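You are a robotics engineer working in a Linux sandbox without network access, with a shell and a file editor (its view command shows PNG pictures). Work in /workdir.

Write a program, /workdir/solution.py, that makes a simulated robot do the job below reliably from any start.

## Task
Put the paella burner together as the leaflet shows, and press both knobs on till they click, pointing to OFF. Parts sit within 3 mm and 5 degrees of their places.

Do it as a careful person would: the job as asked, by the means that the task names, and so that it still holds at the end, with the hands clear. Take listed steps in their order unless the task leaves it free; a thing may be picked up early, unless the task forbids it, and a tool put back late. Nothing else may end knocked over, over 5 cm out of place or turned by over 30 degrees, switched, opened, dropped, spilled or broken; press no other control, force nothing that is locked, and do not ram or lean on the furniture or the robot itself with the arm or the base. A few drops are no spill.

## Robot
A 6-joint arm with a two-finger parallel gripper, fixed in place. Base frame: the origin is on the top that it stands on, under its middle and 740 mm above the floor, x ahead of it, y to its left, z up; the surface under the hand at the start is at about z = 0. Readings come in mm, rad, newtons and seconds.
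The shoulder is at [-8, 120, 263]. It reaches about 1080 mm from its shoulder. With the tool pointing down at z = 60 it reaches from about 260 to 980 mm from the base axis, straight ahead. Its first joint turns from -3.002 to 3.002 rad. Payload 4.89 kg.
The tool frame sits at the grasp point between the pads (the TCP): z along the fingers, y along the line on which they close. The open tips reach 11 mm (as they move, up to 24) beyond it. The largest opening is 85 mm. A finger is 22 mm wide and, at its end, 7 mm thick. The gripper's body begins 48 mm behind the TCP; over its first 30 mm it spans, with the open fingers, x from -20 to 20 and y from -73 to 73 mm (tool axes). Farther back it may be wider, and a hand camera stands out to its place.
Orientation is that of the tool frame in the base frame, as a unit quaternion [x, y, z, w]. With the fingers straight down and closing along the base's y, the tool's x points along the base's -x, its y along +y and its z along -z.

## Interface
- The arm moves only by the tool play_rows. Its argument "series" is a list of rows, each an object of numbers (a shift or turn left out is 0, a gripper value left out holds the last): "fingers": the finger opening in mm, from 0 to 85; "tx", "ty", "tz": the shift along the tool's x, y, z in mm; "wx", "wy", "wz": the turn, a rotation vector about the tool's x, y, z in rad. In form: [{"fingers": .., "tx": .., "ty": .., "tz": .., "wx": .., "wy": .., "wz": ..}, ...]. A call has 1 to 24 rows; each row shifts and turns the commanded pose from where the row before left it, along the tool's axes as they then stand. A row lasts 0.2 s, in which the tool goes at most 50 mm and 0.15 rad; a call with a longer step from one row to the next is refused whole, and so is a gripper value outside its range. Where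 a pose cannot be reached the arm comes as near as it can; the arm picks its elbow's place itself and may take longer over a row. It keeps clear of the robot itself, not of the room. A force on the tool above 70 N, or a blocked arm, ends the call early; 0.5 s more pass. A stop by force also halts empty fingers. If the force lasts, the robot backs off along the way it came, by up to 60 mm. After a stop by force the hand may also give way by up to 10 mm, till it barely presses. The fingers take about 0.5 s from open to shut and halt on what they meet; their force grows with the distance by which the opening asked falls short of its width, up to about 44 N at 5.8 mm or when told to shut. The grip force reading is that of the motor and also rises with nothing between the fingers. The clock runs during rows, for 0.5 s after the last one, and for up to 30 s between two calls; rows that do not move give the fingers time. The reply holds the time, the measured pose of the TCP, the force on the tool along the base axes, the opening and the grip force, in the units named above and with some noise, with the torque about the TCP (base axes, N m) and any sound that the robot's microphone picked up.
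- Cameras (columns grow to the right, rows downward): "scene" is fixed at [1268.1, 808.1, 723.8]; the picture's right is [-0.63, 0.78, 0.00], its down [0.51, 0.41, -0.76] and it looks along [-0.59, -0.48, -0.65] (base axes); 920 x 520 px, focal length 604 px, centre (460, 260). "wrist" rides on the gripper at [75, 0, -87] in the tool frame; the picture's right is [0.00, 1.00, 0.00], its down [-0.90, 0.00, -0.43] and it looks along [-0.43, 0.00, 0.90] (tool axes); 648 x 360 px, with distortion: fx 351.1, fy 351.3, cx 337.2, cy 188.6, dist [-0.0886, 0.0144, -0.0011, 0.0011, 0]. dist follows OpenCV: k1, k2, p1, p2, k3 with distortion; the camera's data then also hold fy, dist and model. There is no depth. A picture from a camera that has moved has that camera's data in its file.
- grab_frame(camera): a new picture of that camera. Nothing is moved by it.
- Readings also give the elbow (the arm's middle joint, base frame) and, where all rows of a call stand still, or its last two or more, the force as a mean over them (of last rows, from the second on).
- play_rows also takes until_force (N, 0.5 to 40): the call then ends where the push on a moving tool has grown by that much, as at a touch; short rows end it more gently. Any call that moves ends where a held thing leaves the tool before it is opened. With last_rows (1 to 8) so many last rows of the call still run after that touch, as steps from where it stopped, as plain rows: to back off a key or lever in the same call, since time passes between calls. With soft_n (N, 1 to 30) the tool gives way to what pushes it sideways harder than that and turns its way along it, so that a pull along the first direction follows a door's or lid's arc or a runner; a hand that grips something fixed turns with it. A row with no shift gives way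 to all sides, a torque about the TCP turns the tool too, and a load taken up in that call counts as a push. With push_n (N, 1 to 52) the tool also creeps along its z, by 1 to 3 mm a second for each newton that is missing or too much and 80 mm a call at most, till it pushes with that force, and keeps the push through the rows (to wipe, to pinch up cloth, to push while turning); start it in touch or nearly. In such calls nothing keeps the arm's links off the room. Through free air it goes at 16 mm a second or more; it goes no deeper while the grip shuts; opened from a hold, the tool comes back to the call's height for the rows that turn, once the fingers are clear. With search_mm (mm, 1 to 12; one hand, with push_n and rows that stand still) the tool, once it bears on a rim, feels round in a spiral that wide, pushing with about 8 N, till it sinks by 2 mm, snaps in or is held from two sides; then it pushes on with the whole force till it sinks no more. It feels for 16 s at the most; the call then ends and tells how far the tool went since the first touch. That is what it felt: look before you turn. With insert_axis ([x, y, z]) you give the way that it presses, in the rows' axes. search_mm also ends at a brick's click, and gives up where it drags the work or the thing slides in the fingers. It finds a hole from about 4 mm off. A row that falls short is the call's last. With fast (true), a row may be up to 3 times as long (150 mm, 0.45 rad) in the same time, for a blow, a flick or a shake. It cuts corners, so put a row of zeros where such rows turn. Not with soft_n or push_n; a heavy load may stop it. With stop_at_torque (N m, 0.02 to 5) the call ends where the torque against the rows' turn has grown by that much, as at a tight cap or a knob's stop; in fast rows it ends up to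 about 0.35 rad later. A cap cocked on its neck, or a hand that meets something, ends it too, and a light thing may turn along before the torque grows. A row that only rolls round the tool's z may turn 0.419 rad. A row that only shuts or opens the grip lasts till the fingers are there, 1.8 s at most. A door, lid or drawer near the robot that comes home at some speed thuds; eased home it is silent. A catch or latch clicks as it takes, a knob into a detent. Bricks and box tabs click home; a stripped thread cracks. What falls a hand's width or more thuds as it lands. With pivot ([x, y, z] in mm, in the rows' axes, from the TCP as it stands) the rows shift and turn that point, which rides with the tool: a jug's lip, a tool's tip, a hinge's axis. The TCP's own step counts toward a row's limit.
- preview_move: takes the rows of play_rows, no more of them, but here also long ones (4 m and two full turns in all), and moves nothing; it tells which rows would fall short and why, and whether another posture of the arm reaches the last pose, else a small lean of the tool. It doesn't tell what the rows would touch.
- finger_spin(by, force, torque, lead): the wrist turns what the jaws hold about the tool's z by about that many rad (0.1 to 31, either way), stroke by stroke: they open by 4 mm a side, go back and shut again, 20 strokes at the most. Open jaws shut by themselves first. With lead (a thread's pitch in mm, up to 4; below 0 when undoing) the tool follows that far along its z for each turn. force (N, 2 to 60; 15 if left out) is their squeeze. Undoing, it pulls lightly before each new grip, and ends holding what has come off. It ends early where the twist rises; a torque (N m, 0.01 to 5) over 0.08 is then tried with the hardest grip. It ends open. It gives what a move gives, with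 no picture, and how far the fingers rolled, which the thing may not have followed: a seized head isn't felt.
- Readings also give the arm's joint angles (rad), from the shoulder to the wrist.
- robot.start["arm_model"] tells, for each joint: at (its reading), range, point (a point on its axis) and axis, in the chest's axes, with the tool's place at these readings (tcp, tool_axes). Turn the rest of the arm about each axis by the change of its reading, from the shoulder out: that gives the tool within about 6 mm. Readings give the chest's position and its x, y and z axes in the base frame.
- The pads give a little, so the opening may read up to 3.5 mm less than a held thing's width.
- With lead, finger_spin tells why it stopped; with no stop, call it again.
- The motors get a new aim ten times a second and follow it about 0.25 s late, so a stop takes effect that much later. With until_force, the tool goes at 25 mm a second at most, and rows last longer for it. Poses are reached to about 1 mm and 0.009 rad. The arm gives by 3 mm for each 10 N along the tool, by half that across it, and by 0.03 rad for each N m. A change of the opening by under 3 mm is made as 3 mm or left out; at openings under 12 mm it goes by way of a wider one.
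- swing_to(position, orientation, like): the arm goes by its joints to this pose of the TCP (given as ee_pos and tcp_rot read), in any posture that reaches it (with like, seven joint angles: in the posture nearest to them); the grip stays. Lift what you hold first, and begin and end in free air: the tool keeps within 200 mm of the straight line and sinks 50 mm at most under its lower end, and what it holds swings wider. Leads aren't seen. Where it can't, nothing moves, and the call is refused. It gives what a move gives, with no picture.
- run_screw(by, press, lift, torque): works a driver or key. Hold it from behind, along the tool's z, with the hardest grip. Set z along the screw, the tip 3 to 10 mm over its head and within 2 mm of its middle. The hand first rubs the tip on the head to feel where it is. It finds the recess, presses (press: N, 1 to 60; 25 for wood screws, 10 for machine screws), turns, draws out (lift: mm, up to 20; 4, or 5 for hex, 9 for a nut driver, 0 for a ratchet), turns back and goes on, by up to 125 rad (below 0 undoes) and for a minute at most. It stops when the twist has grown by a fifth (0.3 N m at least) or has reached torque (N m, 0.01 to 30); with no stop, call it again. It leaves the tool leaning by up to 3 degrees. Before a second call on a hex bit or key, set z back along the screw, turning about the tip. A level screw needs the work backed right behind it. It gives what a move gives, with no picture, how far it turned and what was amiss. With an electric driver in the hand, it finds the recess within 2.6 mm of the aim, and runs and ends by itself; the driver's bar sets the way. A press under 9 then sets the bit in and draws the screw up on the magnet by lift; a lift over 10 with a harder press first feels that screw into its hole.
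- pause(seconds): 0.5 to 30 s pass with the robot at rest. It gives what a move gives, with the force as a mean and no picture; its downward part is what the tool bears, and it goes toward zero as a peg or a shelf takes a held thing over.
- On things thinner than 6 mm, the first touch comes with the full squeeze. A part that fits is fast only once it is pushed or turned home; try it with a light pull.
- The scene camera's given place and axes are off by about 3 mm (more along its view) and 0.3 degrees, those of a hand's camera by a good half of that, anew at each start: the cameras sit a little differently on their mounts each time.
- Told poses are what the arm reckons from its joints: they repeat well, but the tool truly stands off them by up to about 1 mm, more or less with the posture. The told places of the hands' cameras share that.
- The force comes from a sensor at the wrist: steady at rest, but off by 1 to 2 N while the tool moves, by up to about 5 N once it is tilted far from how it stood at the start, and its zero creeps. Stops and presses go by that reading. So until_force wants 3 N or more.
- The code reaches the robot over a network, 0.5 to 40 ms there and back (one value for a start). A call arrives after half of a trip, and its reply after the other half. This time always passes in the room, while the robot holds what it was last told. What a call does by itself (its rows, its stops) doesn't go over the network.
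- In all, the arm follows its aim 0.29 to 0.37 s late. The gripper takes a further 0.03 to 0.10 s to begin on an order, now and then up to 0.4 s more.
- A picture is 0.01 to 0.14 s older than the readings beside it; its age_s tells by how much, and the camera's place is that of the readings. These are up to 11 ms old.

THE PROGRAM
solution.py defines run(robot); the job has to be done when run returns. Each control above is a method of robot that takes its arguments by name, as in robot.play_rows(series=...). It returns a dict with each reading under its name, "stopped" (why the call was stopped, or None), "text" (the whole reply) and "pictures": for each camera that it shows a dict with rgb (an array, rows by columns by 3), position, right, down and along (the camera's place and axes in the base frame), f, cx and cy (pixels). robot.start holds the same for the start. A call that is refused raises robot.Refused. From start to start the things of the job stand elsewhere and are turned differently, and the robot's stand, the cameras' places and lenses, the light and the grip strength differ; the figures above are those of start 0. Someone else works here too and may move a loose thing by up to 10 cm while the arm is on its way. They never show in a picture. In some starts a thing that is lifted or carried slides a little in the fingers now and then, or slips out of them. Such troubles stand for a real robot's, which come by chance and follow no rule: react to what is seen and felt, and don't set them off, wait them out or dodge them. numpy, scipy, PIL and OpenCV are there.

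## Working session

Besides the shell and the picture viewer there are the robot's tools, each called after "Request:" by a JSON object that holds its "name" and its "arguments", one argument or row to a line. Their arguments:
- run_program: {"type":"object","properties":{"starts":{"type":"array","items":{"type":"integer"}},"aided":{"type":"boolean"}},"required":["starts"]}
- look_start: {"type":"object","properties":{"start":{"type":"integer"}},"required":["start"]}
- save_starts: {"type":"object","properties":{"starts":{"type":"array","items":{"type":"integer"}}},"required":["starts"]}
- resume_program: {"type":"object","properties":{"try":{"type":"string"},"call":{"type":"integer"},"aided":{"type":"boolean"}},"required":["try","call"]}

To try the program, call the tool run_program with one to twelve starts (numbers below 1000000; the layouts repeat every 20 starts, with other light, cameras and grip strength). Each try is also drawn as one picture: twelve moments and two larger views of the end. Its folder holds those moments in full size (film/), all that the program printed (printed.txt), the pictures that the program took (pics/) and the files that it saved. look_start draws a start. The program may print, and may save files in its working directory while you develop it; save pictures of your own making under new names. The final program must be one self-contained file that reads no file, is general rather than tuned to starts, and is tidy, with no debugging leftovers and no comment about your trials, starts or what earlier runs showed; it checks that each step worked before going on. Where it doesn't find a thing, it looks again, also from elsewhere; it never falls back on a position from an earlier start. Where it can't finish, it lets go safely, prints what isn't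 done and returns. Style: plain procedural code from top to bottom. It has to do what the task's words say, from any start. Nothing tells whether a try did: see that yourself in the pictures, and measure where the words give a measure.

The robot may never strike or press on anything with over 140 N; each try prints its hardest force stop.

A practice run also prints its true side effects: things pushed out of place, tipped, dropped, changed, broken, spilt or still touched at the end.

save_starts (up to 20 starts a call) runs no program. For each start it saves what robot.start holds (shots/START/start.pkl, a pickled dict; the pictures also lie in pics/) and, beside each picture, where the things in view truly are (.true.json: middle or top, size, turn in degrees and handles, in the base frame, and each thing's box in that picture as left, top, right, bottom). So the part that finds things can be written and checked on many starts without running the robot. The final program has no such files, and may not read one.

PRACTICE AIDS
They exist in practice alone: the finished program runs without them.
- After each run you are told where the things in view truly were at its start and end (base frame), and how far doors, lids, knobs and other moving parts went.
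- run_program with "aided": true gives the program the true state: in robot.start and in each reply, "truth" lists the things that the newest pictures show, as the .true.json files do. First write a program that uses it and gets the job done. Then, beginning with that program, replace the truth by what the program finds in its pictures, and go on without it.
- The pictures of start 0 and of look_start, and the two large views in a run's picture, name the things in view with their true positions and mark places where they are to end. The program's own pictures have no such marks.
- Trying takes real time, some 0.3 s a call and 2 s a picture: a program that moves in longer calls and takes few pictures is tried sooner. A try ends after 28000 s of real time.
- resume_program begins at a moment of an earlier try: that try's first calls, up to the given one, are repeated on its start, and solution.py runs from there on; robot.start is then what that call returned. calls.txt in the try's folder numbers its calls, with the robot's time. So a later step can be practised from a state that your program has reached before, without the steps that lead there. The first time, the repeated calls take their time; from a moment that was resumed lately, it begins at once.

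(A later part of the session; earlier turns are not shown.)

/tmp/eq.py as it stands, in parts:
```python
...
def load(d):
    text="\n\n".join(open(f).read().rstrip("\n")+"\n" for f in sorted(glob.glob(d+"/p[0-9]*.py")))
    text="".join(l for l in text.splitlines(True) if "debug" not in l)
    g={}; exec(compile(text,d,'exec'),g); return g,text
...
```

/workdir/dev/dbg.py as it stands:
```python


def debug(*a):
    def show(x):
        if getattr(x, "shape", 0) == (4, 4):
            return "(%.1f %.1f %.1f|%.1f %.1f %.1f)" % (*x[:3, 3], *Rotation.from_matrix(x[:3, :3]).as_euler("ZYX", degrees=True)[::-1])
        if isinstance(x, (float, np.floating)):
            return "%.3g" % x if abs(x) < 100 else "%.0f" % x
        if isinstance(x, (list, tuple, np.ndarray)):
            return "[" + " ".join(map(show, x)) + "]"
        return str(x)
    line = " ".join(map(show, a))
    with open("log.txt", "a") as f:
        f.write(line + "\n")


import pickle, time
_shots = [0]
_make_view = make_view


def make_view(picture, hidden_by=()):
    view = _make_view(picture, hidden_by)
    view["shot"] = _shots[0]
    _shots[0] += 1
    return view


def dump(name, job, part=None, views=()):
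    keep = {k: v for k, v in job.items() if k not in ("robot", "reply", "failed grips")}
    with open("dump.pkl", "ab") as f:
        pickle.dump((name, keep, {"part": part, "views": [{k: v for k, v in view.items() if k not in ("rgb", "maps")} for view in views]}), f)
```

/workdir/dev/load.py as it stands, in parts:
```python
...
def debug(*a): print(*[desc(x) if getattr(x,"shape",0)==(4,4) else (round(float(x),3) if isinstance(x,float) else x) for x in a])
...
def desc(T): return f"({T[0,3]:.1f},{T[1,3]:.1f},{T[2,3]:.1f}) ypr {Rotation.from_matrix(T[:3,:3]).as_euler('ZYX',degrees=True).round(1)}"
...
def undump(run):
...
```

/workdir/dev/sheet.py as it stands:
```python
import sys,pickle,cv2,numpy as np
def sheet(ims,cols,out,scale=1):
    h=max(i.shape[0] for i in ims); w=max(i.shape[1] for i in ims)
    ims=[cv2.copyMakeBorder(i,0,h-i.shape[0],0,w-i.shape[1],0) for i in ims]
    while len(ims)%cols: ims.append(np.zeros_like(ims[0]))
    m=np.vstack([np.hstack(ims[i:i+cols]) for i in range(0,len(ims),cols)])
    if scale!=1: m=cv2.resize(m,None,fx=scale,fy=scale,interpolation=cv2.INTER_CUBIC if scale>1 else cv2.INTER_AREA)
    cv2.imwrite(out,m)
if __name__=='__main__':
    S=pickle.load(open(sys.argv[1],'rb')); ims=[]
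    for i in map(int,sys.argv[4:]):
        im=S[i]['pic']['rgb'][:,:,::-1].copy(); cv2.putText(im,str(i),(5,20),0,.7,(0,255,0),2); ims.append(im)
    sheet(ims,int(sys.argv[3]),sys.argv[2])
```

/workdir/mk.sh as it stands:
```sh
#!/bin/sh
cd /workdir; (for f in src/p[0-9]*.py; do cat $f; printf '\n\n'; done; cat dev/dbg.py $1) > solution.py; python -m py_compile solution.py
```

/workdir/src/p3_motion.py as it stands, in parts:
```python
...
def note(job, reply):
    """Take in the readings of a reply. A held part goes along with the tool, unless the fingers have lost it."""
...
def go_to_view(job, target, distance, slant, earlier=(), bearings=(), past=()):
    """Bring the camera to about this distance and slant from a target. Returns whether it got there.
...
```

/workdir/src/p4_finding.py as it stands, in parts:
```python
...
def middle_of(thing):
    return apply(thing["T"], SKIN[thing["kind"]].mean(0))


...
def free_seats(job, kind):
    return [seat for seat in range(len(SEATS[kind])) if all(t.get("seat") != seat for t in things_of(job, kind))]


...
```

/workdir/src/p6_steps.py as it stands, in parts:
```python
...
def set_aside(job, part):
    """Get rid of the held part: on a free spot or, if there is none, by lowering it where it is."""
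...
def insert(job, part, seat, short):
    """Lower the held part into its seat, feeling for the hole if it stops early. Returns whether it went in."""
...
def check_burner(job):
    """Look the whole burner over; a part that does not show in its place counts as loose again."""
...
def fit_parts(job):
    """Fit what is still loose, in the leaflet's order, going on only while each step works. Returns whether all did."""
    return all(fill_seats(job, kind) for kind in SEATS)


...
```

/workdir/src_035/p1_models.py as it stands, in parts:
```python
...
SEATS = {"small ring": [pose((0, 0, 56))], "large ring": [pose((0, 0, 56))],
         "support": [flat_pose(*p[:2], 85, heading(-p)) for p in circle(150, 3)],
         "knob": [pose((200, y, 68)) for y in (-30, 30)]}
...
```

```bash
cd /workdir && ls runs | tail -20; cat runs/037_start439/printed.txt | head -60; ls runs/035_start439
```

```text
034_start405
034_start406
034_start408
034_start412
034_start415
034_start416
034_start419
035_start407
035_start409
035_start410
035_start411
035_start413
035_start414
035_start417
035_start418
035_start420
035_start421
035_start423
035_start439
037_start439
The burner's frame was not found.
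Not fitted: 1 small ring(s), 1 large ring(s), 3 support(s), 2 knob(s)
calls.txt
dump.pkl
film
film.png
log.txt
pics
printed.txt
solution.py
```

```bash
cd /workdir && cat runs/037_start439/log.txt | head -20; grep -n "==\|push\|END" runs/035_start439/log.txt | head -60; sed -n 385,400p runs/035_start439/calls.txt; cat > /tmp/d.py <<'E'
exec(open('/workdir/dev/load.py').read())
for n,j,x in undump('035_start439'):
    if n=='none': print(n,j['time'],x['part']['kind'],desc(x['part']['T']), list(j))
E
OMP_NUM_THREADS=1 python /tmp/d.py
```

```text
  table (544.0 88.0 0.0|0.0 0.0 180.0) leaflet (556.0 14.0 0.0|0.0 0.0 -178.0) rice 0.829 (1068.0 -162.0 0.0|0.0 0.0 -170.0)
  find frame 0.644 (560.1 279.3 0.1|-0.0 0.0 172.3)
calibrate 6 0.625 (559.1 280.0 -0.5|-0.1 0.1 171.9) (0.6 -0.5 0.5|-0.1 0.0 0.4)
  find frame 0.681 (559.7 282.5 0.2|-0.0 -0.0 172.3)
calibrate 6 0.631 (559.3 279.9 -0.5|-0.0 0.1 172.0) (0.5 -0.3 0.6|-0.0 0.1 0.3)
  find frame 0.708 (559.6 282.3 0.2|-0.0 -0.0 172.3)
calibrate 6 0.617 (559.2 280.2 -0.5|-0.1 0.0 172.1) (0.4 0.1 0.3|0.0 0.1 0.3)
  find frame 0.713 (559.5 282.5 0.2|-0.0 -0.0 172.3)
calibrate 6 0.629 (559.1 280.0 -0.5|-0.1 0.1 172.0) (0.5 -0.9 0.6|-0.1 0.1 0.3)
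END 844 [1 small ring(s) 1 large ring(s) 3 support(s) 2 knob(s)] 8.09
20:== small ring 115 (209.8 107.8 -1.0|-0.3 -0.5 -6.4)
32:== small ring 203 (457.6 147.9 -0.6|-0.2 -0.2 149.9)
48:== small ring 273 (559.3 280.0 59.2|-0.0 0.0 172.2)
53:== large ring 283 (953.3 153.6 -0.4|0.1 -0.0 3.7)
69:== large ring 346 (559.0 279.4 61.5|-0.1 0.0 171.9)
74:== support 356 (426.1 427.5 8.0|-89.8 3.5 -179.2)
87:== support 420 (388.2 96.3 7.7|-89.9 2.8 30.0)
105:== support 502 (651.9 396.9 92.5|1.2 -0.0 -128.2)
110:== support 512 (148.8 425.7 4.2|-84.9 -12.2 -47.7)
124:== support 576 (30.8 278.9 7.2|-90.0 2.8 30.1)
142:== support 640 (613.5 140.7 93.4|0.7 0.2 112.2)
147:== support 650 (184.8 272.1 28.4|0.5 0.7 -0.1)
162:== support 699 (410.6 300.7 84.5|-0.0 -0.1 -8.1)
167:== knob 708 (168.3 426.0 18.2|123.8 6.9 -137.2)
179:  push None
181:== knob 727 (322.9 295.2 -0.5|0.0 0.0 -143.1)
200:== knob 814 (306.9 380.2 0.3|-5.3 -0.4 150.7)
221:== knob 883 (365.6 337.4 67.7|-0.1 0.1 171.9)
226:== knob 892 None
234:== knob 934 (319.2 288.1 11.9|-117.5 -1.5 -30.8)
242:  push None
244:== knob 957 (323.1 294.8 -0.5|0.0 -0.0 -57.0)
262:== knob 1039 (319.3 291.8 18.2|-174.7 -0.9 -59.3)
267:  push None
269:== knob 1053 (322.4 295.3 -0.6|0.0 0.0 -141.7)
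275:  push None
277:== knob 1065 (322.9 294.8 -0.6|0.0 0.0 -144.1)
285:== knob 1114 None
293:== knob 1160 (329.4 291.1 11.2|118.1 3.2 -138.9)
311:== knob 1250 (316.1 289.0 15.2|-117.0 -2.8 -46.9)
329:== knob 1336 None
337:== knob 1382 (330.4 290.8 11.2|116.3 3.4 -137.1)
355:== knob 1476 None
363:== knob 1526 None
371:== knob 1572 (319.6 288.6 11.2|-119.4 0.4 -27.6)
377:  push None
379:END 1592 [1 knob(s)] 283
385 700.5 s play_rows
386 701.8 s play_rows
387 702.8 s pause
388 703.8 s pause
389 703.8 s grab_frame
390 706.9 s play_rows
391 707.9 s pause
392 707.9 s grab_frame
393 710.8 s play_rows
394 711.8 s pause
395 711.9 s grab_frame
396 714.4 s play_rows
397 715.5 s pause
398 715.5 s grab_frame
399 718.3 s play_rows
400 719.3 s pauseTraceback (most recent call last):
  File "/tmp/d.py", line 1, in <module>
    exec(open('/workdir/dev/load.py').read())
    ~~~~^^^^^^^^^^^^^^^^^^^^^^^^^^^^^^^^^^^^^
  File "<string>", line 5, in <module>
ModuleNotFoundError: No module named 'sheet'
```

```bash
cd /workdir && cat src/p3*.py
```

```text
# ---------------------------------------------------------------- clearance

ROOMY = 25.0
BULKY = ("leaflet", "wall", "stand", "rice box")


def solids_of(job, without=()):
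    """The solids that may hide something on the table."""
    things = [t for t in job["things"] if t["kind"] != "wall" and not any(t is w for w in without)]
    return [s for thing in things for s in placed(SOLIDS[thing["kind"]], thing["T"])]


def obstacles(job, without=None, margin=0.0):
    """Surface points of what stands on the table, sorted along x, with a wider margin for what is coarsely known."""
    things = [t for t in job["things"] if t is not without]
    fine, bulky = (np.vstack([apply(t["T"], SKIN[t["kind"]]) for t in things if (t["kind"] in BULKY) == big])
                   for big in (False, True))
    points = np.vstack([np.c_[fine, np.full(len(fine), margin)], np.c_[bulky, np.full(len(bulky), 7.0)]])
    return {"points": points[points[:, 0].argsort()], "for arm": np.vstack([fine[::40], bulky[::3]]),
            "fine": cKDTree(fine), "bulky": cKDTree(bulky)}


def from_segment(points, a, b):
    offsets = points - a
    offsets -= np.clip(offsets @ (b - a) / ((b - a) @ (b - a)), 0, 1)[:, None] * (b - a)
    return np.sqrt(np.einsum("ij,ij->i", offsets, offsets).min())


@lru_cache(maxsize=None)
def hand_solids(opening):
    return finger_solids(opening) + HAND_BODY


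def clearance(room, T, opening, load=None):
    """The least gap left by hand, arm and load (points in the tool's axes) at a tool pose; negative if out of reach."""
    q = joints_for(T)
    if q is None:
        return -100.0
    hand, line = hand_solids(round(opening)), arm_at(q)[1]
    corners = apply(T, np.vstack([s["corners"] for s in hand]))
    gaps = [ROOMY, corners[:, 2].min() + 1, line[5:, 2].min() - 70, 400 * np.r_[q - JOINT_MIN, JOINT_MAX - q].min()]
    low, high = corners.min(0) - ROOMY, corners.max(0) + ROOMY
    near = room["points"][slice(*np.searchsorted(room["points"][:, 0], (low[0], high[0])))]
    near = near[(near[:, 1] > low[1]) & (near[:, 1] < high[1]) & (near[:, 2] > low[2])]
    if len(near):
        local = apply(inv(T), near[:, :3]).T
        gaps += [((s["planes"][:, :3] @ local + s["planes"][:, 3:]).max(0) - near[:, 3]).min() for s in hand]
    if load is not None:
        carried = apply(T, load)
        gaps += [room["fine"].query(carried, distance_upper_bound=ROOMY)[0].min() - 1,
                 room["bulky"].query(carried, distance_upper_bound=ROOMY)[0].min() - 7, carried[:, 2].min() + 6]
        corners = np.vstack([corners, carried])
    if min(gaps) > 0:
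        gaps += [from_segment(corners, line[k], line[k + 1]) - radius for k, radius in ((0, 85), (1, 75), (2, 70), (4, 58))]
        gaps += [from_segment(room["for arm"], line[k], line[k + 1]) - radius
                 for k, radius in ((2, 66), (3, 82), (4, 62), (5, 68), (6, 64))]
    return min(gaps)


def straight(A, B, step=25.0):
    distance, angle = gap(A, B)
    count = int(max(distance / step, angle / (0.004 * step))) + 1
    return [blend(A, B, k / count) for k in range(1, count + 1)]


def ways_across(A, B):
    """Two ways on which the tool turns as it would by the joints: along the straight line, and along the joints' arc."""
    a, b = joints_for(A), joints_for(B)
    count = int(max(np.abs(b - a).max() / 0.12, gap(A, B)[0] / 30)) + 1
    shares = np.arange(1, count + 1) / count
    arc = [arm_at(a + (b - a) * share)[0] for share in shares]
    line = [pose(blend(A, B, share)[:3, 3], P[:3, :3]) for share, P in zip(shares, arc)]
    joints = [a] + [joints_for(P) for P in line]
    return [line, arc] if all(q is not None for q in joints) and np.abs(np.diff(joints, axis=0)).max() < 0.3 else [arc]


def way_up(room, T, height, opening, load):
    """Poses from T up to a height: straight up or, where that is barred, with a step aside first."""
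    needed = np.clip(clearance(room, T, opening, load) - 1, -50, 6)
    for aside in np.vstack([np.zeros(3)] + [circle(30 * k, 8 * k) for k in (1, 2, 3, 4)]):
        low, high = pose(aside) @ T, pose(aside + Z * max(height - T[2, 3], 0)) @ T
        if clearance(room, high, opening, load) > 4:
            way = straight(T, low, 12) + straight(low, high, 15)
            if all(clearance(room, P, opening, load) >= needed for P in way):
                return way
    return None


def free_way(room, A, B, opening, load):
    needed = np.clip(min(clearance(room, P, opening, load) for P in (A, B)) - 1, 3, 18)
    return next((way for way in ways_across(A, B) if all(clearance(room, P, opening, load) >= needed for P in way)), None)


def plan_way(room, start, goal, opening, load=None):
    """Free legs from start to goal, over the lowest height that leaves room; failing that, with a detour."""
    lower, ends = min(start[2, 3], goal[2, 3]), []
    for height in [max(lower, 125)] + [h for h in (150, 175, 210, 260, 320, 380, 440) if h > lower]:
        up, down = way_up(room, start, height, opening, load), way_up(room, goal, height, opening, load)
        if up and down:
            ends.append((up, down[-1], down[-2::-1] + [goal]))
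            across = free_way(room, up[-1], down[-1], opening, load)
            if across:
                return [up, across, ends[-1][2]]
    chance = np.random.default_rng(0)
    for k in range(200 if ends else 0):
        up, above, down = ends[k % len(ends)]
        arc = ways_across(up[-1], above)[-1]
        via = pose(chance.normal(0, 60 + k, 3)) @ arc[chance.integers(len(arc))]
        first = via[2, 3] < 520 and clearance(room, via, opening, load) > 18 and free_way(room, up[-1], via, opening, load)
        second = first and free_way(room, via, above, opening, load)
        if second:
            return [up, first, second, down]
    return None


# ---------------------------------------------------------------- moving

def note(job, reply):
    """Take in the readings of a reply. A held part goes along with the tool, unless the fingers have lost it."""
    job["tool"] = pose(reply["ee_pos"], Rotation.from_quat(reply["tcp_rot"]).as_matrix())
    job["joints"] = np.delete(reply["joint angles"], 2)
    job["opening"] = reply["grip_width"]
    job["click"] |= "snap" in str(reply.get("heard"))
    if reply.get("heard") or reply.get("stopped"): debug("      ~", reply["time"], reply.get("heard"), str(reply.get("stopped"))[:70], reply["wrist_force"])
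    job["time"], job["reply"] = reply["time"], reply  # debug
    part = job["held"]
    if part is not None:
        part["T"] = job["tool"] @ part["in hand"]
        if job["opening"] < 4 or "left the tool" in str(reply.get("stopped")):
            print(f"The {part['kind']} has slipped out of the fingers.")
            job["held"] = None
    return reply


def rest(job, seconds=0.5):
    """Wait, and return the mean force on the tool."""
    return np.array(note(job, job["robot"].pause(seconds=seconds))["mean force"])


def paced(poses, pace):
    """Resample a path into rows of at most pace mm that start and end gently."""
    lengths = [max(d / pace, a / min(0.0045 * pace, 0.14), 1e-6) for d, a in map(gap, poses, poses[1:])]
    ends = np.r_[0, np.cumsum(lengths)]
    count = int(ends[-1]) + 1
    speeds = np.r_[0.35, 0.7, np.ones(count - 2), 0.65, 0.3] if count > 2 else np.array([0.4, 1, 0.6] if count > 1 else [1.0])
    reached = np.cumsum(speeds) / speeds.sum() * ends[-1]
    legs = np.minimum(np.searchsorted(ends, reached), len(lengths)) - 1
    return [blend(poses[k], poses[k + 1], (s - ends[k]) / lengths[k]) for k, s in zip(legs, reached)]


def play(job, rows, **options):
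    """Play some rows. The aim, from which the next rows start, is the measured pose after a stop."""
    stopped = note(job, job["robot"].play_rows(series=rows, **options))["stopped"]
    if stopped:
        job["aim"] = job["tool"]
    return stopped


def follow(job, legs, pace=45.0, **options):
    """Move along some lists of poses. Returns whether the move ran to its end."""
    poses = [job["aim"]]
    for leg in legs:
        if max(gap(poses[-1], P)[0] + 100 * gap(poses[-1], P)[1] for P in leg) > 0.05:
            poses += paced([poses[-1]] + leg, pace)
    steps = [inv(A) @ B for A, B in zip(poses, poses[1:])]
    rows = [dict(zip(("tx", "ty", "tz", "wx", "wy", "wz"), map(float, np.r_[S[:3, 3], rotvec(S)]))) for S in steps]
    for first in range(0, len(rows), 24):
        job["aim"] = poses[min(first + 24, len(rows))]
        if play(job, rows[first:first + 24], **options):
            return False
        if gap(job["aim"], job["tool"])[0] > 30:
            debug("      ~ fell short", job["aim"], job["tool"])
            rest(job)
            job["aim"] = job["tool"]
            return False
    return True


def glide(job, goal, pace=20.0, **options):
    return follow(job, [[goal]], pace, **options)


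def set_fingers(job, opening):
    play(job, [{"fingers": float(opening)}])
    rest(job)


def load_of(job):
    held = job["held"]
    return None if held is None else apply(held["in hand"], SKIN[held["kind"]][::3])


def travel(job, goal):
    """Go to a pose through free air. Returns whether the hand got there."""
    load = load_of(job)
    way = plan_way(obstacles(job, job["held"]), job["aim"], goal, job["opening"], load)
    if way is None: debug("      ~ no way", job["aim"], goal)
    return way is not None and follow(job, way, 45 if load is None else 32)


# ---------------------------------------------------------------- looking

def look(job):
    """A picture from the hand's camera, taken at rest. The aim is drawn towards where the tool has settled."""
    rest(job)
    distance, angle = gap(job["aim"], job["tool"])
    job["aim"] = blend(job["aim"], job["tool"], np.clip(max(distance / 2, angle / 0.02), 0.35, 1))
    picture = job["robot"].grab_frame(camera="wrist")["pictures"]["wrist"]
    view = make_view(picture, placed(finger_solids(job["opening"], 1.2), job["tool"]) + arm_solids(job["joints"])[:4])
    return dict(view, T=view["T"] @ job["mount"])


def look_from_afar(job):
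    picture = job["robot"].grab_frame(camera="scene")["pictures"]["scene"]
    view = make_view(picture, placed(hand_solids(round(job["opening"])), job["tool"]) + arm_solids(job["joints"]))
    return dict(view, T=view["T"] @ job["scene mount"])


def vantage(target, distance, bearing, slant):
    """The tool pose that shows a target above the fingers, along a line that is slant off the vertical."""
    axes = turn(Z * bearing) @ turn(-Y * (slant - 17 * DEG)) @ np.diag([-1.0, 1, -1])
    return pose(target - axes @ apply(CAMERA, distance * unit(np.array([0, -0.15, 1]))), axes)


def go_to_view(job, target, distance, slant, earlier=(), bearings=(), past=()):
    """Bring the camera to about this distance and slant from a target. Returns whether it got there.

    Where it can, it keeps off the earlier views, takes one of the bearings and looks past the given solids.
    """
    room, options = obstacles(job, job["held"]), []
    for stretch in (1, 1.25, 1.6, 0.8):
        for lean in (0, -12, 12, 24, -24):
            for way in every(20):
                T = vantage(target, distance * stretch, way, slant + lean * DEG)
                q = joints_for(T)
                if q is not None and T[2, 3] > 100:
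                    sight = unit(apply(T, CAMERA[:3, 3]) - target)
                    alike = sum(max(0, 0.55 - norm(sight - unit(v["T"][:3, 3] - target))) for v in earlier)
                    off = min((abs(wrap(way - bearing)) for bearing in bearings), default=0)
                    cost = 3 * abs(stretch - 1) + abs(lean) / 20 + 6 * alike + 1.5 * off + 0.2 * norm(q - job["joints"])
                    options.append((cost, T, q, sight))
    hidden, barred = first_hit(past, target, np.reshape([o[3] for o in options], (-1, 3)))[0] >= 0, []
    for k in np.argsort(3 * hidden + [o[0] for o in options]):
        _, T, q, _ = options[k]
        untried = len(barred) < 6 and all(norm(q[:3] - b[:3]) > 0.2 for b in barred)
        if untried and clearance(room, T, job["opening"], load_of(job)) > 18:
            if travel(job, T):
                if job["held"] is None and job["opening"] < 75 and clearance(room, T, 85) > 8:
                    set_fingers(job, 85)
                return True
            barred.append(q)
    return False


def look_at(job, target, distance, slant, earlier=(), bearings=(), past=()):
    """A list with one view of a target, or an empty one if the hand cannot get there."""
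    return [look(job)] if go_to_view(job, target, distance, slant, earlier, bearings, past) else []
```

```bash
cd /workdir && cat > /tmp/d.py <<'E'
import sys; sys.path.insert(0,'/workdir/dev')
exec(open('/workdir/dev/load.py').read())
for n,j,x in undump('035_start439'):
    if n=='none': print(n,j['time'],x['part']['kind'],desc(x['part']['T']), list(j))
E
OMP_NUM_THREADS=1 python /tmp/d.py; sed -n 400,420p runs/035_start439/calls.txt; sed -n 162,225p runs/035_start439/log.txt
```

```text
none 727.4 knob (322.9,295.2,-0.5) ypr [-143.1    0.     0. ] ['held', 'last', 'mount', 'scene mount', 'clicked', 'click', 'sweeps', 'tool', 'joints', 'opening', 'time', 'aim', 'table', 'frame', 'things']
none 957.2 knob (323.1,294.8,-0.5) ypr [-57.  -0.   0.] ['held', 'last', 'mount', 'scene mount', 'clicked', 'click', 'sweeps', 'tool', 'joints', 'opening', 'time', 'aim', 'table', 'frame', 'things']
none 1053.0 knob (322.4,295.3,-0.6) ypr [-141.7    0.     0. ] ['held', 'last', 'mount', 'scene mount', 'clicked', 'click', 'sweeps', 'tool', 'joints', 'opening', 'time', 'aim', 'table', 'frame', 'things']
none 1064.6 knob (322.9,294.8,-0.6) ypr [-144.1    0.     0. ] ['held', 'last', 'mount', 'scene mount', 'clicked', 'click', 'sweeps', 'tool', 'joints', 'opening', 'time', 'aim', 'table', 'frame', 'things']
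none 1585.5 knob (322.5,295.1,-0.5) ypr [-142.   -0.    0.] ['held', 'last', 'mount', 'scene mount', 'clicked', 'click', 'sweeps', 'tool', 'joints', 'opening', 'time', 'aim', 'table', 'frame', 'things']
400 719.3 s pause
401 719.3 s grab_frame
402 722.0 s play_rows
403 723.0 s pause
404 723.0 s grab_frame
405 726.4 s play_rows
406 727.4 s pause
407 727.5 s grab_frame
408 733.1 s play_rows
409 734.1 s pause
410 734.1 s grab_frame
411 736.5 s play_rows
412 737.5 s pause
413 737.5 s grab_frame
414 739.9 s play_rows
415 740.9 s pause
416 740.9 s grab_frame
417 743.3 s play_rows
418 744.4 s pause
419 744.4 s grab_frame
420 746.1 s play_rows
== support 699 (410.6 300.7 84.5|-0.0 -0.1 -8.1)
  locate support 1 0.732 (411.2 300.4 84.0|-0.0 2.3 -8.0)
  locate support 2 0.768 (411.2 300.6 85.4|0.2 2.7 -8.0)
    frame 0.905 (-0.2 -0.3 0.0|-0.0 -0.0 0.1)
  state 0 [(0.7 -0.1 0.9|0.2 2.7 0.1)]
== knob 708 (168.3 426.0 18.2|123.8 6.9 -137.2)
    settled 0 0 (0.2 -1.5 1.0|-5.0 3.8 5.7)
  locate knob 1 0 (168.3 426.0 16.4|118.6 0.0 -137.2)
    settled 0.436 0.386 (0.2 0.0 0.6|-1.8 -1.7 0.6)
  locate knob 1 0.436 (316.5 295.4 24.0|-178.2 -1.7 -60.9)
    settled 0.319 0 (-0.2 -0.0 -4.4|-0.2 2.7 -0.0)
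  locate knob 1 0.319 (294.0 376.7 19.1|-179.8 2.7 91.8)
    settled 0.489 0.41 (1.8 -0.3 0.8|0.9 -1.2 -5.5)
  locate knob 1 0.489 (311.5 291.8 17.7|126.1 83.1 159.6)
    settled 0.735 0.729 (0.0 -0.1 0.2|-1.9 -0.5 -2.7)
  locate knob 2 0.729 (322.9 295.2 -0.5|0.0 0.0 -143.1)
  state None []
  push None
  move None
== knob 727 (322.9 295.2 -0.5|0.0 0.0 -143.1)
    settled 0.195 0.0819 (4.1 -6.9 -1.4|2.5 -6.0 -1.5)
  locate knob 1 0.195 (210.6 249.7 11.6|-23.3 -86.6 109.5)
    settled 0.251 0.206 (-0.8 -0.1 0.1|0.4 0.8 -2.2)
  locate knob 1 0.251 (241.6 250.3 16.3|-119.0 2.3 -162.8)
    settled 0.195 0.198 (-1.8 -1.0 -0.9|2.4 4.3 0.7)
  locate knob 1 0.198 (246.5 248.9 16.4|-118.6 -0.0 -179.9)
    settled 0.28 0 (1.9 0.1 0.0|-0.2 1.6 4.3)
  locate knob 1 0.28 (193.4 241.4 17.8|-107.0 85.5 -25.0)
    frame 0.877 (-0.1 0.1 0.0|0.0 -0.0 -0.1)
  fallen 0.257 (249.2 244.1 17.6|-168.4 -13.3 -92.1)
  find frame 0.694 (559.6 280.7 -0.5|-0.1 0.0 171.9)
    frame 0.852 (0.1 0.7 -0.0|0.0 0.0 0.1)
    scene 0.941 (0.4 0.1 0.7|-0.0 -0.0 -0.1)
  table (548.0 88.0 0.0|0.0 0.0 179.5) leaflet (563.7 16.1 0.0|0.0 0.0 -179.5) rice 0.834 (1075.3 -155.3 0.0|0.0 0.0 -160.0)
  found knob 0.605 (306.9 380.2 0.3|-5.3 -0.4 150.7)
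  found knob 0.189 (251.3 249.4 9.6|-61.3 -82.6 151.9)
  found knob 0.183 (120.0 -282.9 21.9|170.7 -88.3 51.6)
  holder 0.379 (216.0 317.3 0.0|0.0 0.0 0.0)
== knob 814 (306.9 380.2 0.3|-5.3 -0.4 150.7)
    settled 0.801 0.799 (-0.4 0.6 2.3|1.2 0.5 2.0)
  locate knob 1 0.799 (305.9 379.7 -0.5|-0.0 -0.0 166.4)
    settled 0.766 0.748 (0.0 0.0 -0.3|0.6 -0.2 0.3)
  locate knob 2 0.748 (306.1 379.3 -0.3|-0.0 0.0 164.4)
  state None []
  move [0 2.31 0 12.4 28.4 28.4 0 (306.1 379.3 32.3|-180.0 -0.0 -15.6) (365.6 337.6 67.5|-0.1 0.0 172.0)]
  before grip 0.856 (-0.1 -0.2 0.0|-0.0 -0.0 0.0)
  gripped (0.3 -0.1 0.0|-0.1 0.2 -0.2) 12.9 26.9
  way in 60.9 [-15.3 -37 20.4]
    in hand 0.716 0 (0.0 -0.4 -0.1|0.0 0.2 -0.0) 12.9
    frame 0.807 (0.6 0.1 -0.0|-0.0 0.0 0.0)
    in hand 0.876 0 (-0.3 -0.2 0.3|0.0 0.0 -0.0) 12.9
    frame 0.775 (-0.2 0.3 -0.0|-0.0 0.0 -0.0)
    in hand 0.892 0 (0.3 -0.0 -0.1|0.0 0.1 -0.0) 12.9
  lowered (0.1 -0.1 1.3|-0.0 0.1 -0.0) [1.27] [-0.68 0.17 5.77]
    press 2 5.14 [-0.171 0.272 1.66]
    press 3.3 7.89 [-0.0707 0.272 1.56]
    press 4.6 10.6 [-0.0707 0.172 1.46]
      ~ 875 snap None [-1.8 -2.6 17.6]
    press 5.9 11.6 [0.229 -0.0276 0.764]
== knob 883 (365.6 337.4 67.7|-0.1 0.1 171.9)
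  locate knob 1 0.923 (365.0 337.5 67.3|-0.2 -0.2 171.1)
  locate knob 2 0.877 (365.3 337.4 67.3|0.7 0.0 172.5)
    frame 0.888 (0.1 0.0 -0.0|0.0 0.0 -0.1)
  state 0 [(-0.0 0.2 -0.1|0.8 -0.0 0.6)]
```

```bash
cd /workdir && cat > dev/harness.py <<'E'
"""usage: harness.py RUN NAME TIME -> /tmp/extra.py, whose run() goes on from the job state of a dump"""
import sys,base64; sys.path.insert(0,'/workdir/dev')
exec(open('/workdir/dev/load.py').read())
n,j,x=min((d for d in undump(sys.argv[1]) if d[0]==sys.argv[2]),key=lambda d:abs(d[1]['time']-float(sys.argv[3])))
print(j['time'])
open('/tmp/extra.py','w').write('''
import base64
def run(robot):
    job = pickle.loads(base64.b64decode(%r))
    job.update(robot=robot); job["failed grips"] = []
    note(job, robot.pause(seconds=0.5))
    if fit_parts(job):
        check_burner(job)
        fit_parts(job)
    if job["held"] is not None:
        set_aside(job, job["held"])
    go_to_view(job, middle_of(job["frame"]), 480, 0)
    missing = [f"{len(free_seats(job, kind))} {kind}(s)" for kind in SEATS if free_seats(job, kind)]
    print("Not fitted: " + ", ".join(missing) if missing else "The burner is assembled.")
    debug("END", job["time"], missing, time.process_time())
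''' % base64.b64encode(pickle.dumps(j)).decode())
E
OMP_NUM_THREADS=1 python dev/harness.py 035_start439 none 727 && ./mk.sh /tmp/extra.py && echo ok
```

```text
727.4
ok
```

Request:
{"name": "resume_program", "arguments": {
  "try": "035_start439",
  "call": 407
}}

```text
start 439: the program ran to its end; ended at 2008 s after 752 calls; force stops 1, the hardest at 70 N; side effects: none; picture: runs/038_start439/film.png
truly, at the start (base frame, mm): burner frame middle [553.0, 224.0, 43.0], turned -178.0 degrees; small burner ring middle [210.0, 106.0, 20.0], turned -179.0 degrees; large burner ring middle [953.0, 153.0, 20.0], turned -114.0 degrees; pan support middle [387.0, 421.0, 6.0], turned 1.0 degrees; pan support middle [180.0, 401.0, 6.0], turned 138.0 degrees; pan support middle [223.0, 270.0, 35.0], turned 180.0 degrees; gas knob middle [323.0, 294.0, 12.0], turned -142.0 degrees; gas knob middle [306.0, 378.0, 12.0], turned 165.0 degrees; support holder middle [215.0, 315.0, 27.0], turned 180.0 degrees
truly, at the end (base frame, mm): burner frame middle [561.0, 301.0, 43.0], turned 170.0 degrees; small burner ring middle [488.0, 116.0, 20.0], turned 149.0 degrees; large burner ring middle [638.0, 287.0, 76.0], turned 170.0 degrees; pan support middle [710.0, 373.0, 89.0], turned 50.0 degrees; pan support middle [680.0, 183.0, 90.0], turned -74.0 degrees; pan support middle [530.0, 306.0, 89.0], turned 170.0 degrees; gas knob middle [437.0, 292.0, 80.0], turned 170.0 degrees; gas knob middle [447.0, 351.0, 80.0], turned 170.0 degrees
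The knob needs another attempt.
The knob needs another attempt.
The knob needs another attempt.
The knob needs another attempt.
The knob needs another attempt.
The small ring needs another attempt.
The small ring needs another attempt.
The small ring needs another attempt.
The small ring needs another attempt.
The small ring needs another attempt.
The small ring needs another attempt.
Not fitted: 1 small ring(s), 1 large ring(s)
```

```bash
cd /workdir && cut -c1-220 runs/038_start439/log.txt | grep -v "settled" | head -150
```

```text
== knob 728 (322.9 295.2 -0.5|0.0 0.0 -143.1)
  locate knob 1 0.702 (322.9 295.1 -0.5|0.0 0.0 -144.4)
  locate knob 2 0.764 (322.6 295.1 -1.6|0.0 0.7 -141.8)
  state None []
  push None
  push burner [(292.2 283.5 77.4|180.0 0.0 180.0) (362.2 283.5 77.4|180.0 0.0 180.0)]
      ~ 768 None stopped in row 7: the force on the tool changed by as much as was aske [-0.7 0.7 0.3]
  pushed (10.8 2.4 0.4|0.2 0.5 -0.5) (70.0 0.0 0.0|0.0 0.0 0.0)
  find frame 0.695 (569.1 280.4 -3.2|-0.2 -0.5 172.2)
    frame 0.744 (-0.3 0.6 0.0|0.0 0.0 -0.0)
== knob 785 (322.6 295.1 -1.6|0.0 0.7 -141.8)
  locate knob 1 0.931 (322.8 295.0 -0.5|0.0 -0.0 -143.5)
  locate knob 2 0.876 (322.7 295.3 -0.5|0.0 0.0 -141.7)
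  state None []
  push [(312.8 328.1 28.4|-180.0 25.0 -180.0) (312.8 258.1 28.4|-180.0 25.0 -180.0)]
  pushed (0.0 -70.0 -0.0|-0.0 0.0 0.0) (0.0 -70.0 -0.0|-0.0 0.0 0.0)
== knob 811 (306.8 380.2 -0.3|-7.0 -1.0 146.5)
  locate knob 1 0.812 (306.0 379.3 -0.5|-0.0 0.0 164.9)
  locate knob 2 0.814 (306.2 379.3 -0.4|0.0 -0.0 164.6)
  state None []
  move [0 1.35 0 12.4 28.4 28.4 0 (306.2 379.3 32.2|180.0 0.0 -15.4) (375.8 336.5 66.6|-0.2 -0.5 172.1)]
  before grip 0.826 (0.0 0.0 0.0|-0.0 0.0 0.0)
  gripped (0.4 0.0 -0.5|0.1 -0.0 0.1) 13.3 26.6
  way in 58.8 [0 -30 8]
    in hand 0.758 0 (0.1 -0.4 -0.0|0.0 0.1 -0.0) 13.3
    frame 0.74 (0.8 -0.1 0.0|0.0 -0.0 -0.0)
    in hand 0.866 0 (0.2 -0.2 0.3|0.0 0.0 -0.0) 13.3
    frame 0.624 (0.2 -0.3 0.0|-0.0 -0.0 0.2)
    in hand 0.906 0 (-0.1 0.1 0.0|0.0 0.1 -0.0) 13.3
  lowered (-0.3 0.1 1.9|-0.0 0.3 0.2) [1.92] [1.5 1.13 7.99]
    press 2 5.37 [0.232 -0.0712 2.21]
    press 3.3 7.99 [0.332 0.129 2.11]
      ~ 865 snap None [-2 -1 16.8]
    press 4.6 8.86 [0.732 0.0288 1.31]
== knob 874 (375.6 336.3 67.5|-0.1 -0.3 172.5)
  locate knob 1 0.934 (375.3 336.8 67.1|-0.2 -0.1 171.8)
  locate knob 2 0.891 (375.4 336.7 67.4|0.3 -0.0 172.5)
    frame 0.895 (-0.3 0.3 0.0|-0.0 -0.0 -0.2)
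  state 0 [(-0.3 0.2 0.7|0.5 0.5 0.4)]
== knob 882 (322.7 225.3 -0.5|0.0 0.0 -141.7)
  find frame 0.671 (569.4 281.3 -2.9|-0.2 -0.5 172.2)
    frame 0.884 (0.4 0.8 0.0|0.0 0.0 0.1)
    scene 0.972 (-0.7 1.5 -0.6|0.0 0.1 -0.3)
  table (548.0 88.0 0.0|0.0 0.0 179.5) leaflet (563.7 16.1 0.0|0.0 0.0 -179.5) rice 0.849 (1069.3 -155.3 0.0|0.0 0.0 -160.0)
  found knob 0.416 (343.1 248.6 10.6|-121.4 -2.4 109.8)
  found knob 0.0102 (362.1 278.6 74.2|-0.5 -9.0 175.2)
  holder 0.39 (216.0 317.3 0.0|0.0 0.0 0.0)
== knob 929 (343.1 248.6 10.6|-121.4 -2.4 109.8)
  locate knob 1 0.822 (331.8 244.9 -1.9|-0.6 1.5 -140.3)
  locate knob 2 0.844 (331.6 244.6 -0.6|-0.8 1.0 -141.8)
  state None []
  push None
  push burner [(303.6 284.7 75.5|180.0 0.0 180.0) (343.6 284.7 75.5|180.0 0.0 180.0)]
      ~ 979 None stopped in row 7: the force on the tool changed by as much as was aske [-0.1 0.9 1.2]
  pushed (6.1 1.4 -0.2|0.2 0.2 -0.2) (40.0 0.0 0.0|0.0 0.0 0.0)
  find frame 0.617 (575.1 280.3 -4.0|-0.4 -0.8 172.2)
    frame 0.691 (-0.2 1.2 0.0|0.0 -0.0 -0.2)
== knob 996 (331.6 244.6 -0.6|-0.8 1.0 -141.8)
  locate knob 1 0.878 (331.7 243.8 -0.5|0.0 0.0 -142.5)
  locate knob 2 0.856 (331.5 244.0 -0.6|0.0 0.0 -140.7)
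  state None []
  push None
  push burner [(309.1 283.1 74.6|180.0 0.0 180.0) (349.1 283.1 74.6|180.0 0.0 180.0)]
      ~ 1036 None stopped in row 8: the force on the tool changed by as much as was aske [0.1 1.5 0.1]
  pushed (11.4 1.2 3.1|0.3 0.9 -0.1) (40.0 0.0 0.0|0.0 0.0 0.0)
  find frame 0.503 (584.0 280.4 -8.1|-0.7 -1.7 172.5)
    frame 0.554 (-0.4 2.2 0.0|0.0 -0.0 -0.4)
== knob 1053 (331.5 244.0 -0.6|0.0 0.0 -140.7)
  find frame 0.488 (583.8 279.7 -7.7|-0.7 -1.7 172.3)
    frame 0.676 (-0.1 2.3 0.0|0.0 0.0 -0.5)
    scene 0.763 (-1.4 1.2 -3.2|0.0 0.0 -0.1)
  table (546.0 86.0 0.0|0.0 0.0 180.0) leaflet (564.0 15.0 0.0|0.0 0.0 -179.0) rice 0.765 (1070.0 -158.0 0.0|0.0 0.0 -170.0)
  found knob 0.85 (331.5 243.9 0.4|-0.1 -0.7 -142.2)
  found knob 0.114 (878.5 -280.2 -0.4|8.3 -4.5 -179.3)
  holder 0.405 (217.0 315.0 0.0|0.0 0.0 0.0)
== knob 1095 (331.5 243.9 0.4|-0.1 -0.7 -142.2)
  locate knob 1 0.918 (331.5 243.8 -0.5|0.0 -0.0 -142.3)
  locate knob 2 0.923 (331.4 244.0 -0.5|0.0 -0.0 -140.6)
  state None []
  push [(324.4 283.8 28.4|-161.8 17.4 -177.2) (324.4 183.8 28.4|-161.8 17.4 -177.2)]
      ~ 1126 None stopped in row 19: the force on the tool changed by as much as was ask [0.9 0.9 1]
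  pushed (0.3 -75.9 0.2|-0.0 0.1 -0.0) (-0.0 -100.0 -0.0|0.0 0.0 -0.0)
== knob 1129 (331.8 168.0 -0.9|-0.1 -0.1 -140.7)
  locate knob 1 0.842 (335.5 181.8 -0.5|0.0 0.0 -156.3)
  locate knob 2 0.835 (335.5 181.8 -0.7|0.0 0.0 -156.5)
  state None []
  move [1 1.25 0 12.4 28.4 28.4 0 (335.5 181.8 31.9|180.0 -0.0 23.5) (383.4 275.2 66.0|-0.6 -1.8 171.8)]
  before grip 0.845 (-0.3 0.0 -0.1|0.0 -0.0 -0.0)
  gripped (0.6 0.1 0.0|0.0 -0.1 0.1) 13.3 26.5
    in hand 0.848 0 (-0.1 -1.1 -0.4|0.0 -0.1 0.0) 13.3
    frame 0.614 (0.5 -3.5 0.0|-0.0 -0.0 0.9)
    in hand 0.904 0 (-0.5 0.3 0.1|-0.0 0.1 0.0) 13.3
    frame 0.648 (0.3 0.4 0.0|0.0 -0.0 -0.1)
    in hand 0.911 0 (0.3 -0.1 0.1|-0.0 0.2 0.0) 12.9
  lowered (-0.1 0.1 2.7|-0.3 0.2 0.1) [2.67] [0.9 1.03 9.11]
    press 2 5.33 [0.178 0.148 2.86]
      ~ 1186 snap None [-1.1 0.3 15.9]
    press 3.3 6.26 [0.478 0.248 2.06]
== knob 1194 (383.9 275.8 67.5|-0.7 -1.3 172.7)
  locate knob 1 0.899 (383.6 275.2 67.4|-0.1 -0.1 172.2)
  locate knob 2 0.894 (383.8 275.2 67.5|0.5 -0.1 173.0)
    frame 0.56 (-0.3 -3.1 0.0|0.0 -0.0 0.7)
  state 1 [(0.1 0.9 1.4|1.2 1.6 -0.3)]
  find frame 0.579 (584.7 281.3 -7.5|-0.7 -1.8 172.8)
    frame 0.712 (1.2 -0.7 -0.0|0.0 0.0 0.2)
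check large ring 0.447 (0.7 0.6 3.1|-1.3 0.1 -0.5)
check small ring 0.478 (0.9 -0.2 2.6|-0.5 0.1 -0.3)
check knob 0.903 (-0.5 -0.0 0.6|0.5 0.6 0.4)
check support 0.498 (0.2 -0.4 1.3|0.9 1.8 -1.0)
check support 0.442 (0.2 1.1 0.5|-1.6 2.9 1.2)
check support 0.721 (-0.0 0.4 1.4|0.1 2.1 0.1)
check knob 0.809 (-0.3 0.2 1.3|1.1 1.6 -0.3)
== small ring 1214 (584.4 281.4 51.1|-1.1 -1.7 172.7)
  locate small ring 1 0.729 (585.8 279.9 55.5|-0.7 0.3 172.4)
  locate small ring 2 0.623 (585.7 279.7 55.6|0.1 -0.2 172.5)
  ring turn 0.0298 0.0515 (585.7 279.7 55.6|0.0 -0.2 -171.8)
  locate small ring 3 0.624 (585.6 279.7 55.5|0.1 -0.1 172.5)
    frame 0.449 (-0.2 0.9 0.0|0.0 -0.0 -0.5)
  find frame 0.508 (586.6 279.4 -7.2|-0.0 -0.0 172.4)
    frame 0.371 (0.7 -0.9 0.0|-0.0 -0.0 -0.3)
  state 0 [(1.1 -0.2 6.6|0.1 -0.1 0.2)]
      ~ 1248 None stopped in row 20: the force on the tool changed by as much as was ask [-2.2 0.9 2.2]
  pressed [0.912 0.112 5.14]
== small ring 1250 (585.6 279.7 55.5|0.1 -0.1 172.5)
  locate small ring 1 0.799 (584.7 279.8 55.4|-0.1 -0.3 172.4)
  locate small ring 2 0.718 (584.7 279.8 56.0|-0.2 -0.5 172.5)
    frame 0.493 (0.1 0.8 0.0|-0.0 -0.0 0.5)
  find frame 0.525 (586.9 279.3 -6.9|-0.0 -0.0 172.6)
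    frame 0.449 (-0.3 1.5 0.0|0.0 -0.0 0.1)
  state 0 [(2.3 -0.1 6.9|-0.2 -0.5 -0.1)]
      ~ 1279 None stopped in row 20: the force on the tool changed by as much as was ask [-2.3 1.1 2.3]
  pressed [0.185 0.164 4.36]
== small ring 1281 (584.7 279.8 56.0|-0.2 -0.5 172.5)
  locate small ring 1 0.789 (585.0 279.7 55.2|-0.1 -0.4 172.4)
  locate small ring 2 0.741 (585.1 279.7 55.3|-0.2 -0.2 172.5)
    frame 0.491 (0.2 0.9 0.0|-0.0 -0.0 0.2)
  find frame 0.529 (586.8 279.1 -6.7|-0.0 -0.0 172.6)
    frame 0.489 (-0.4 1.0 0.0|0.0 -0.0 0.2)
  state 0 [(1.7 -0.4 6.0|-0.2 -0.1 -0.1)]
  move [0 2.46 0 18 34 34 3 (535.6 255.9 88.8|180.0 0.2 -64.4) (586.8 279.1 49.3|-0.0 -0.0 172.6)]
  before grip 0.609 (-0.4 0.1 0.3|-0.1 0.0 0.1)
  gripped (-0.0 -0.1 -0.4|-0.0 -0.1 0.1) 23.1 26.9
== small ring 1325 (585.1 279.7 55.3|-0.2 -0.2 172.5)
  locate small ring 1 0.721 (585.9 279.8 55.4|-0.9 0.7 172.4)
  locate small ring 2 0.648 (585.5 279.4 55.9|0.5 -0.3 172.6)
    frame 0.357 (0.7 -2.8 0.0|-0.0 -0.0 -0.4)
  find frame 0.486 (587.1 280.3 -6.4|-0.0 -0.0 172.5)
    frame 0.457 (0.5 -1.4 0.0|-0.0 -0.0 0.1)
  state 0 [(1.5 1.1 6.4|0.5 -0.3 0.1)]
  move [0 2.38 0 18 34 34 3 (536.1 255.9 89.9|-179.5 0.2 115.6) (587.1 280.3 49.6|-0.0 -0.0 172.5)]
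```

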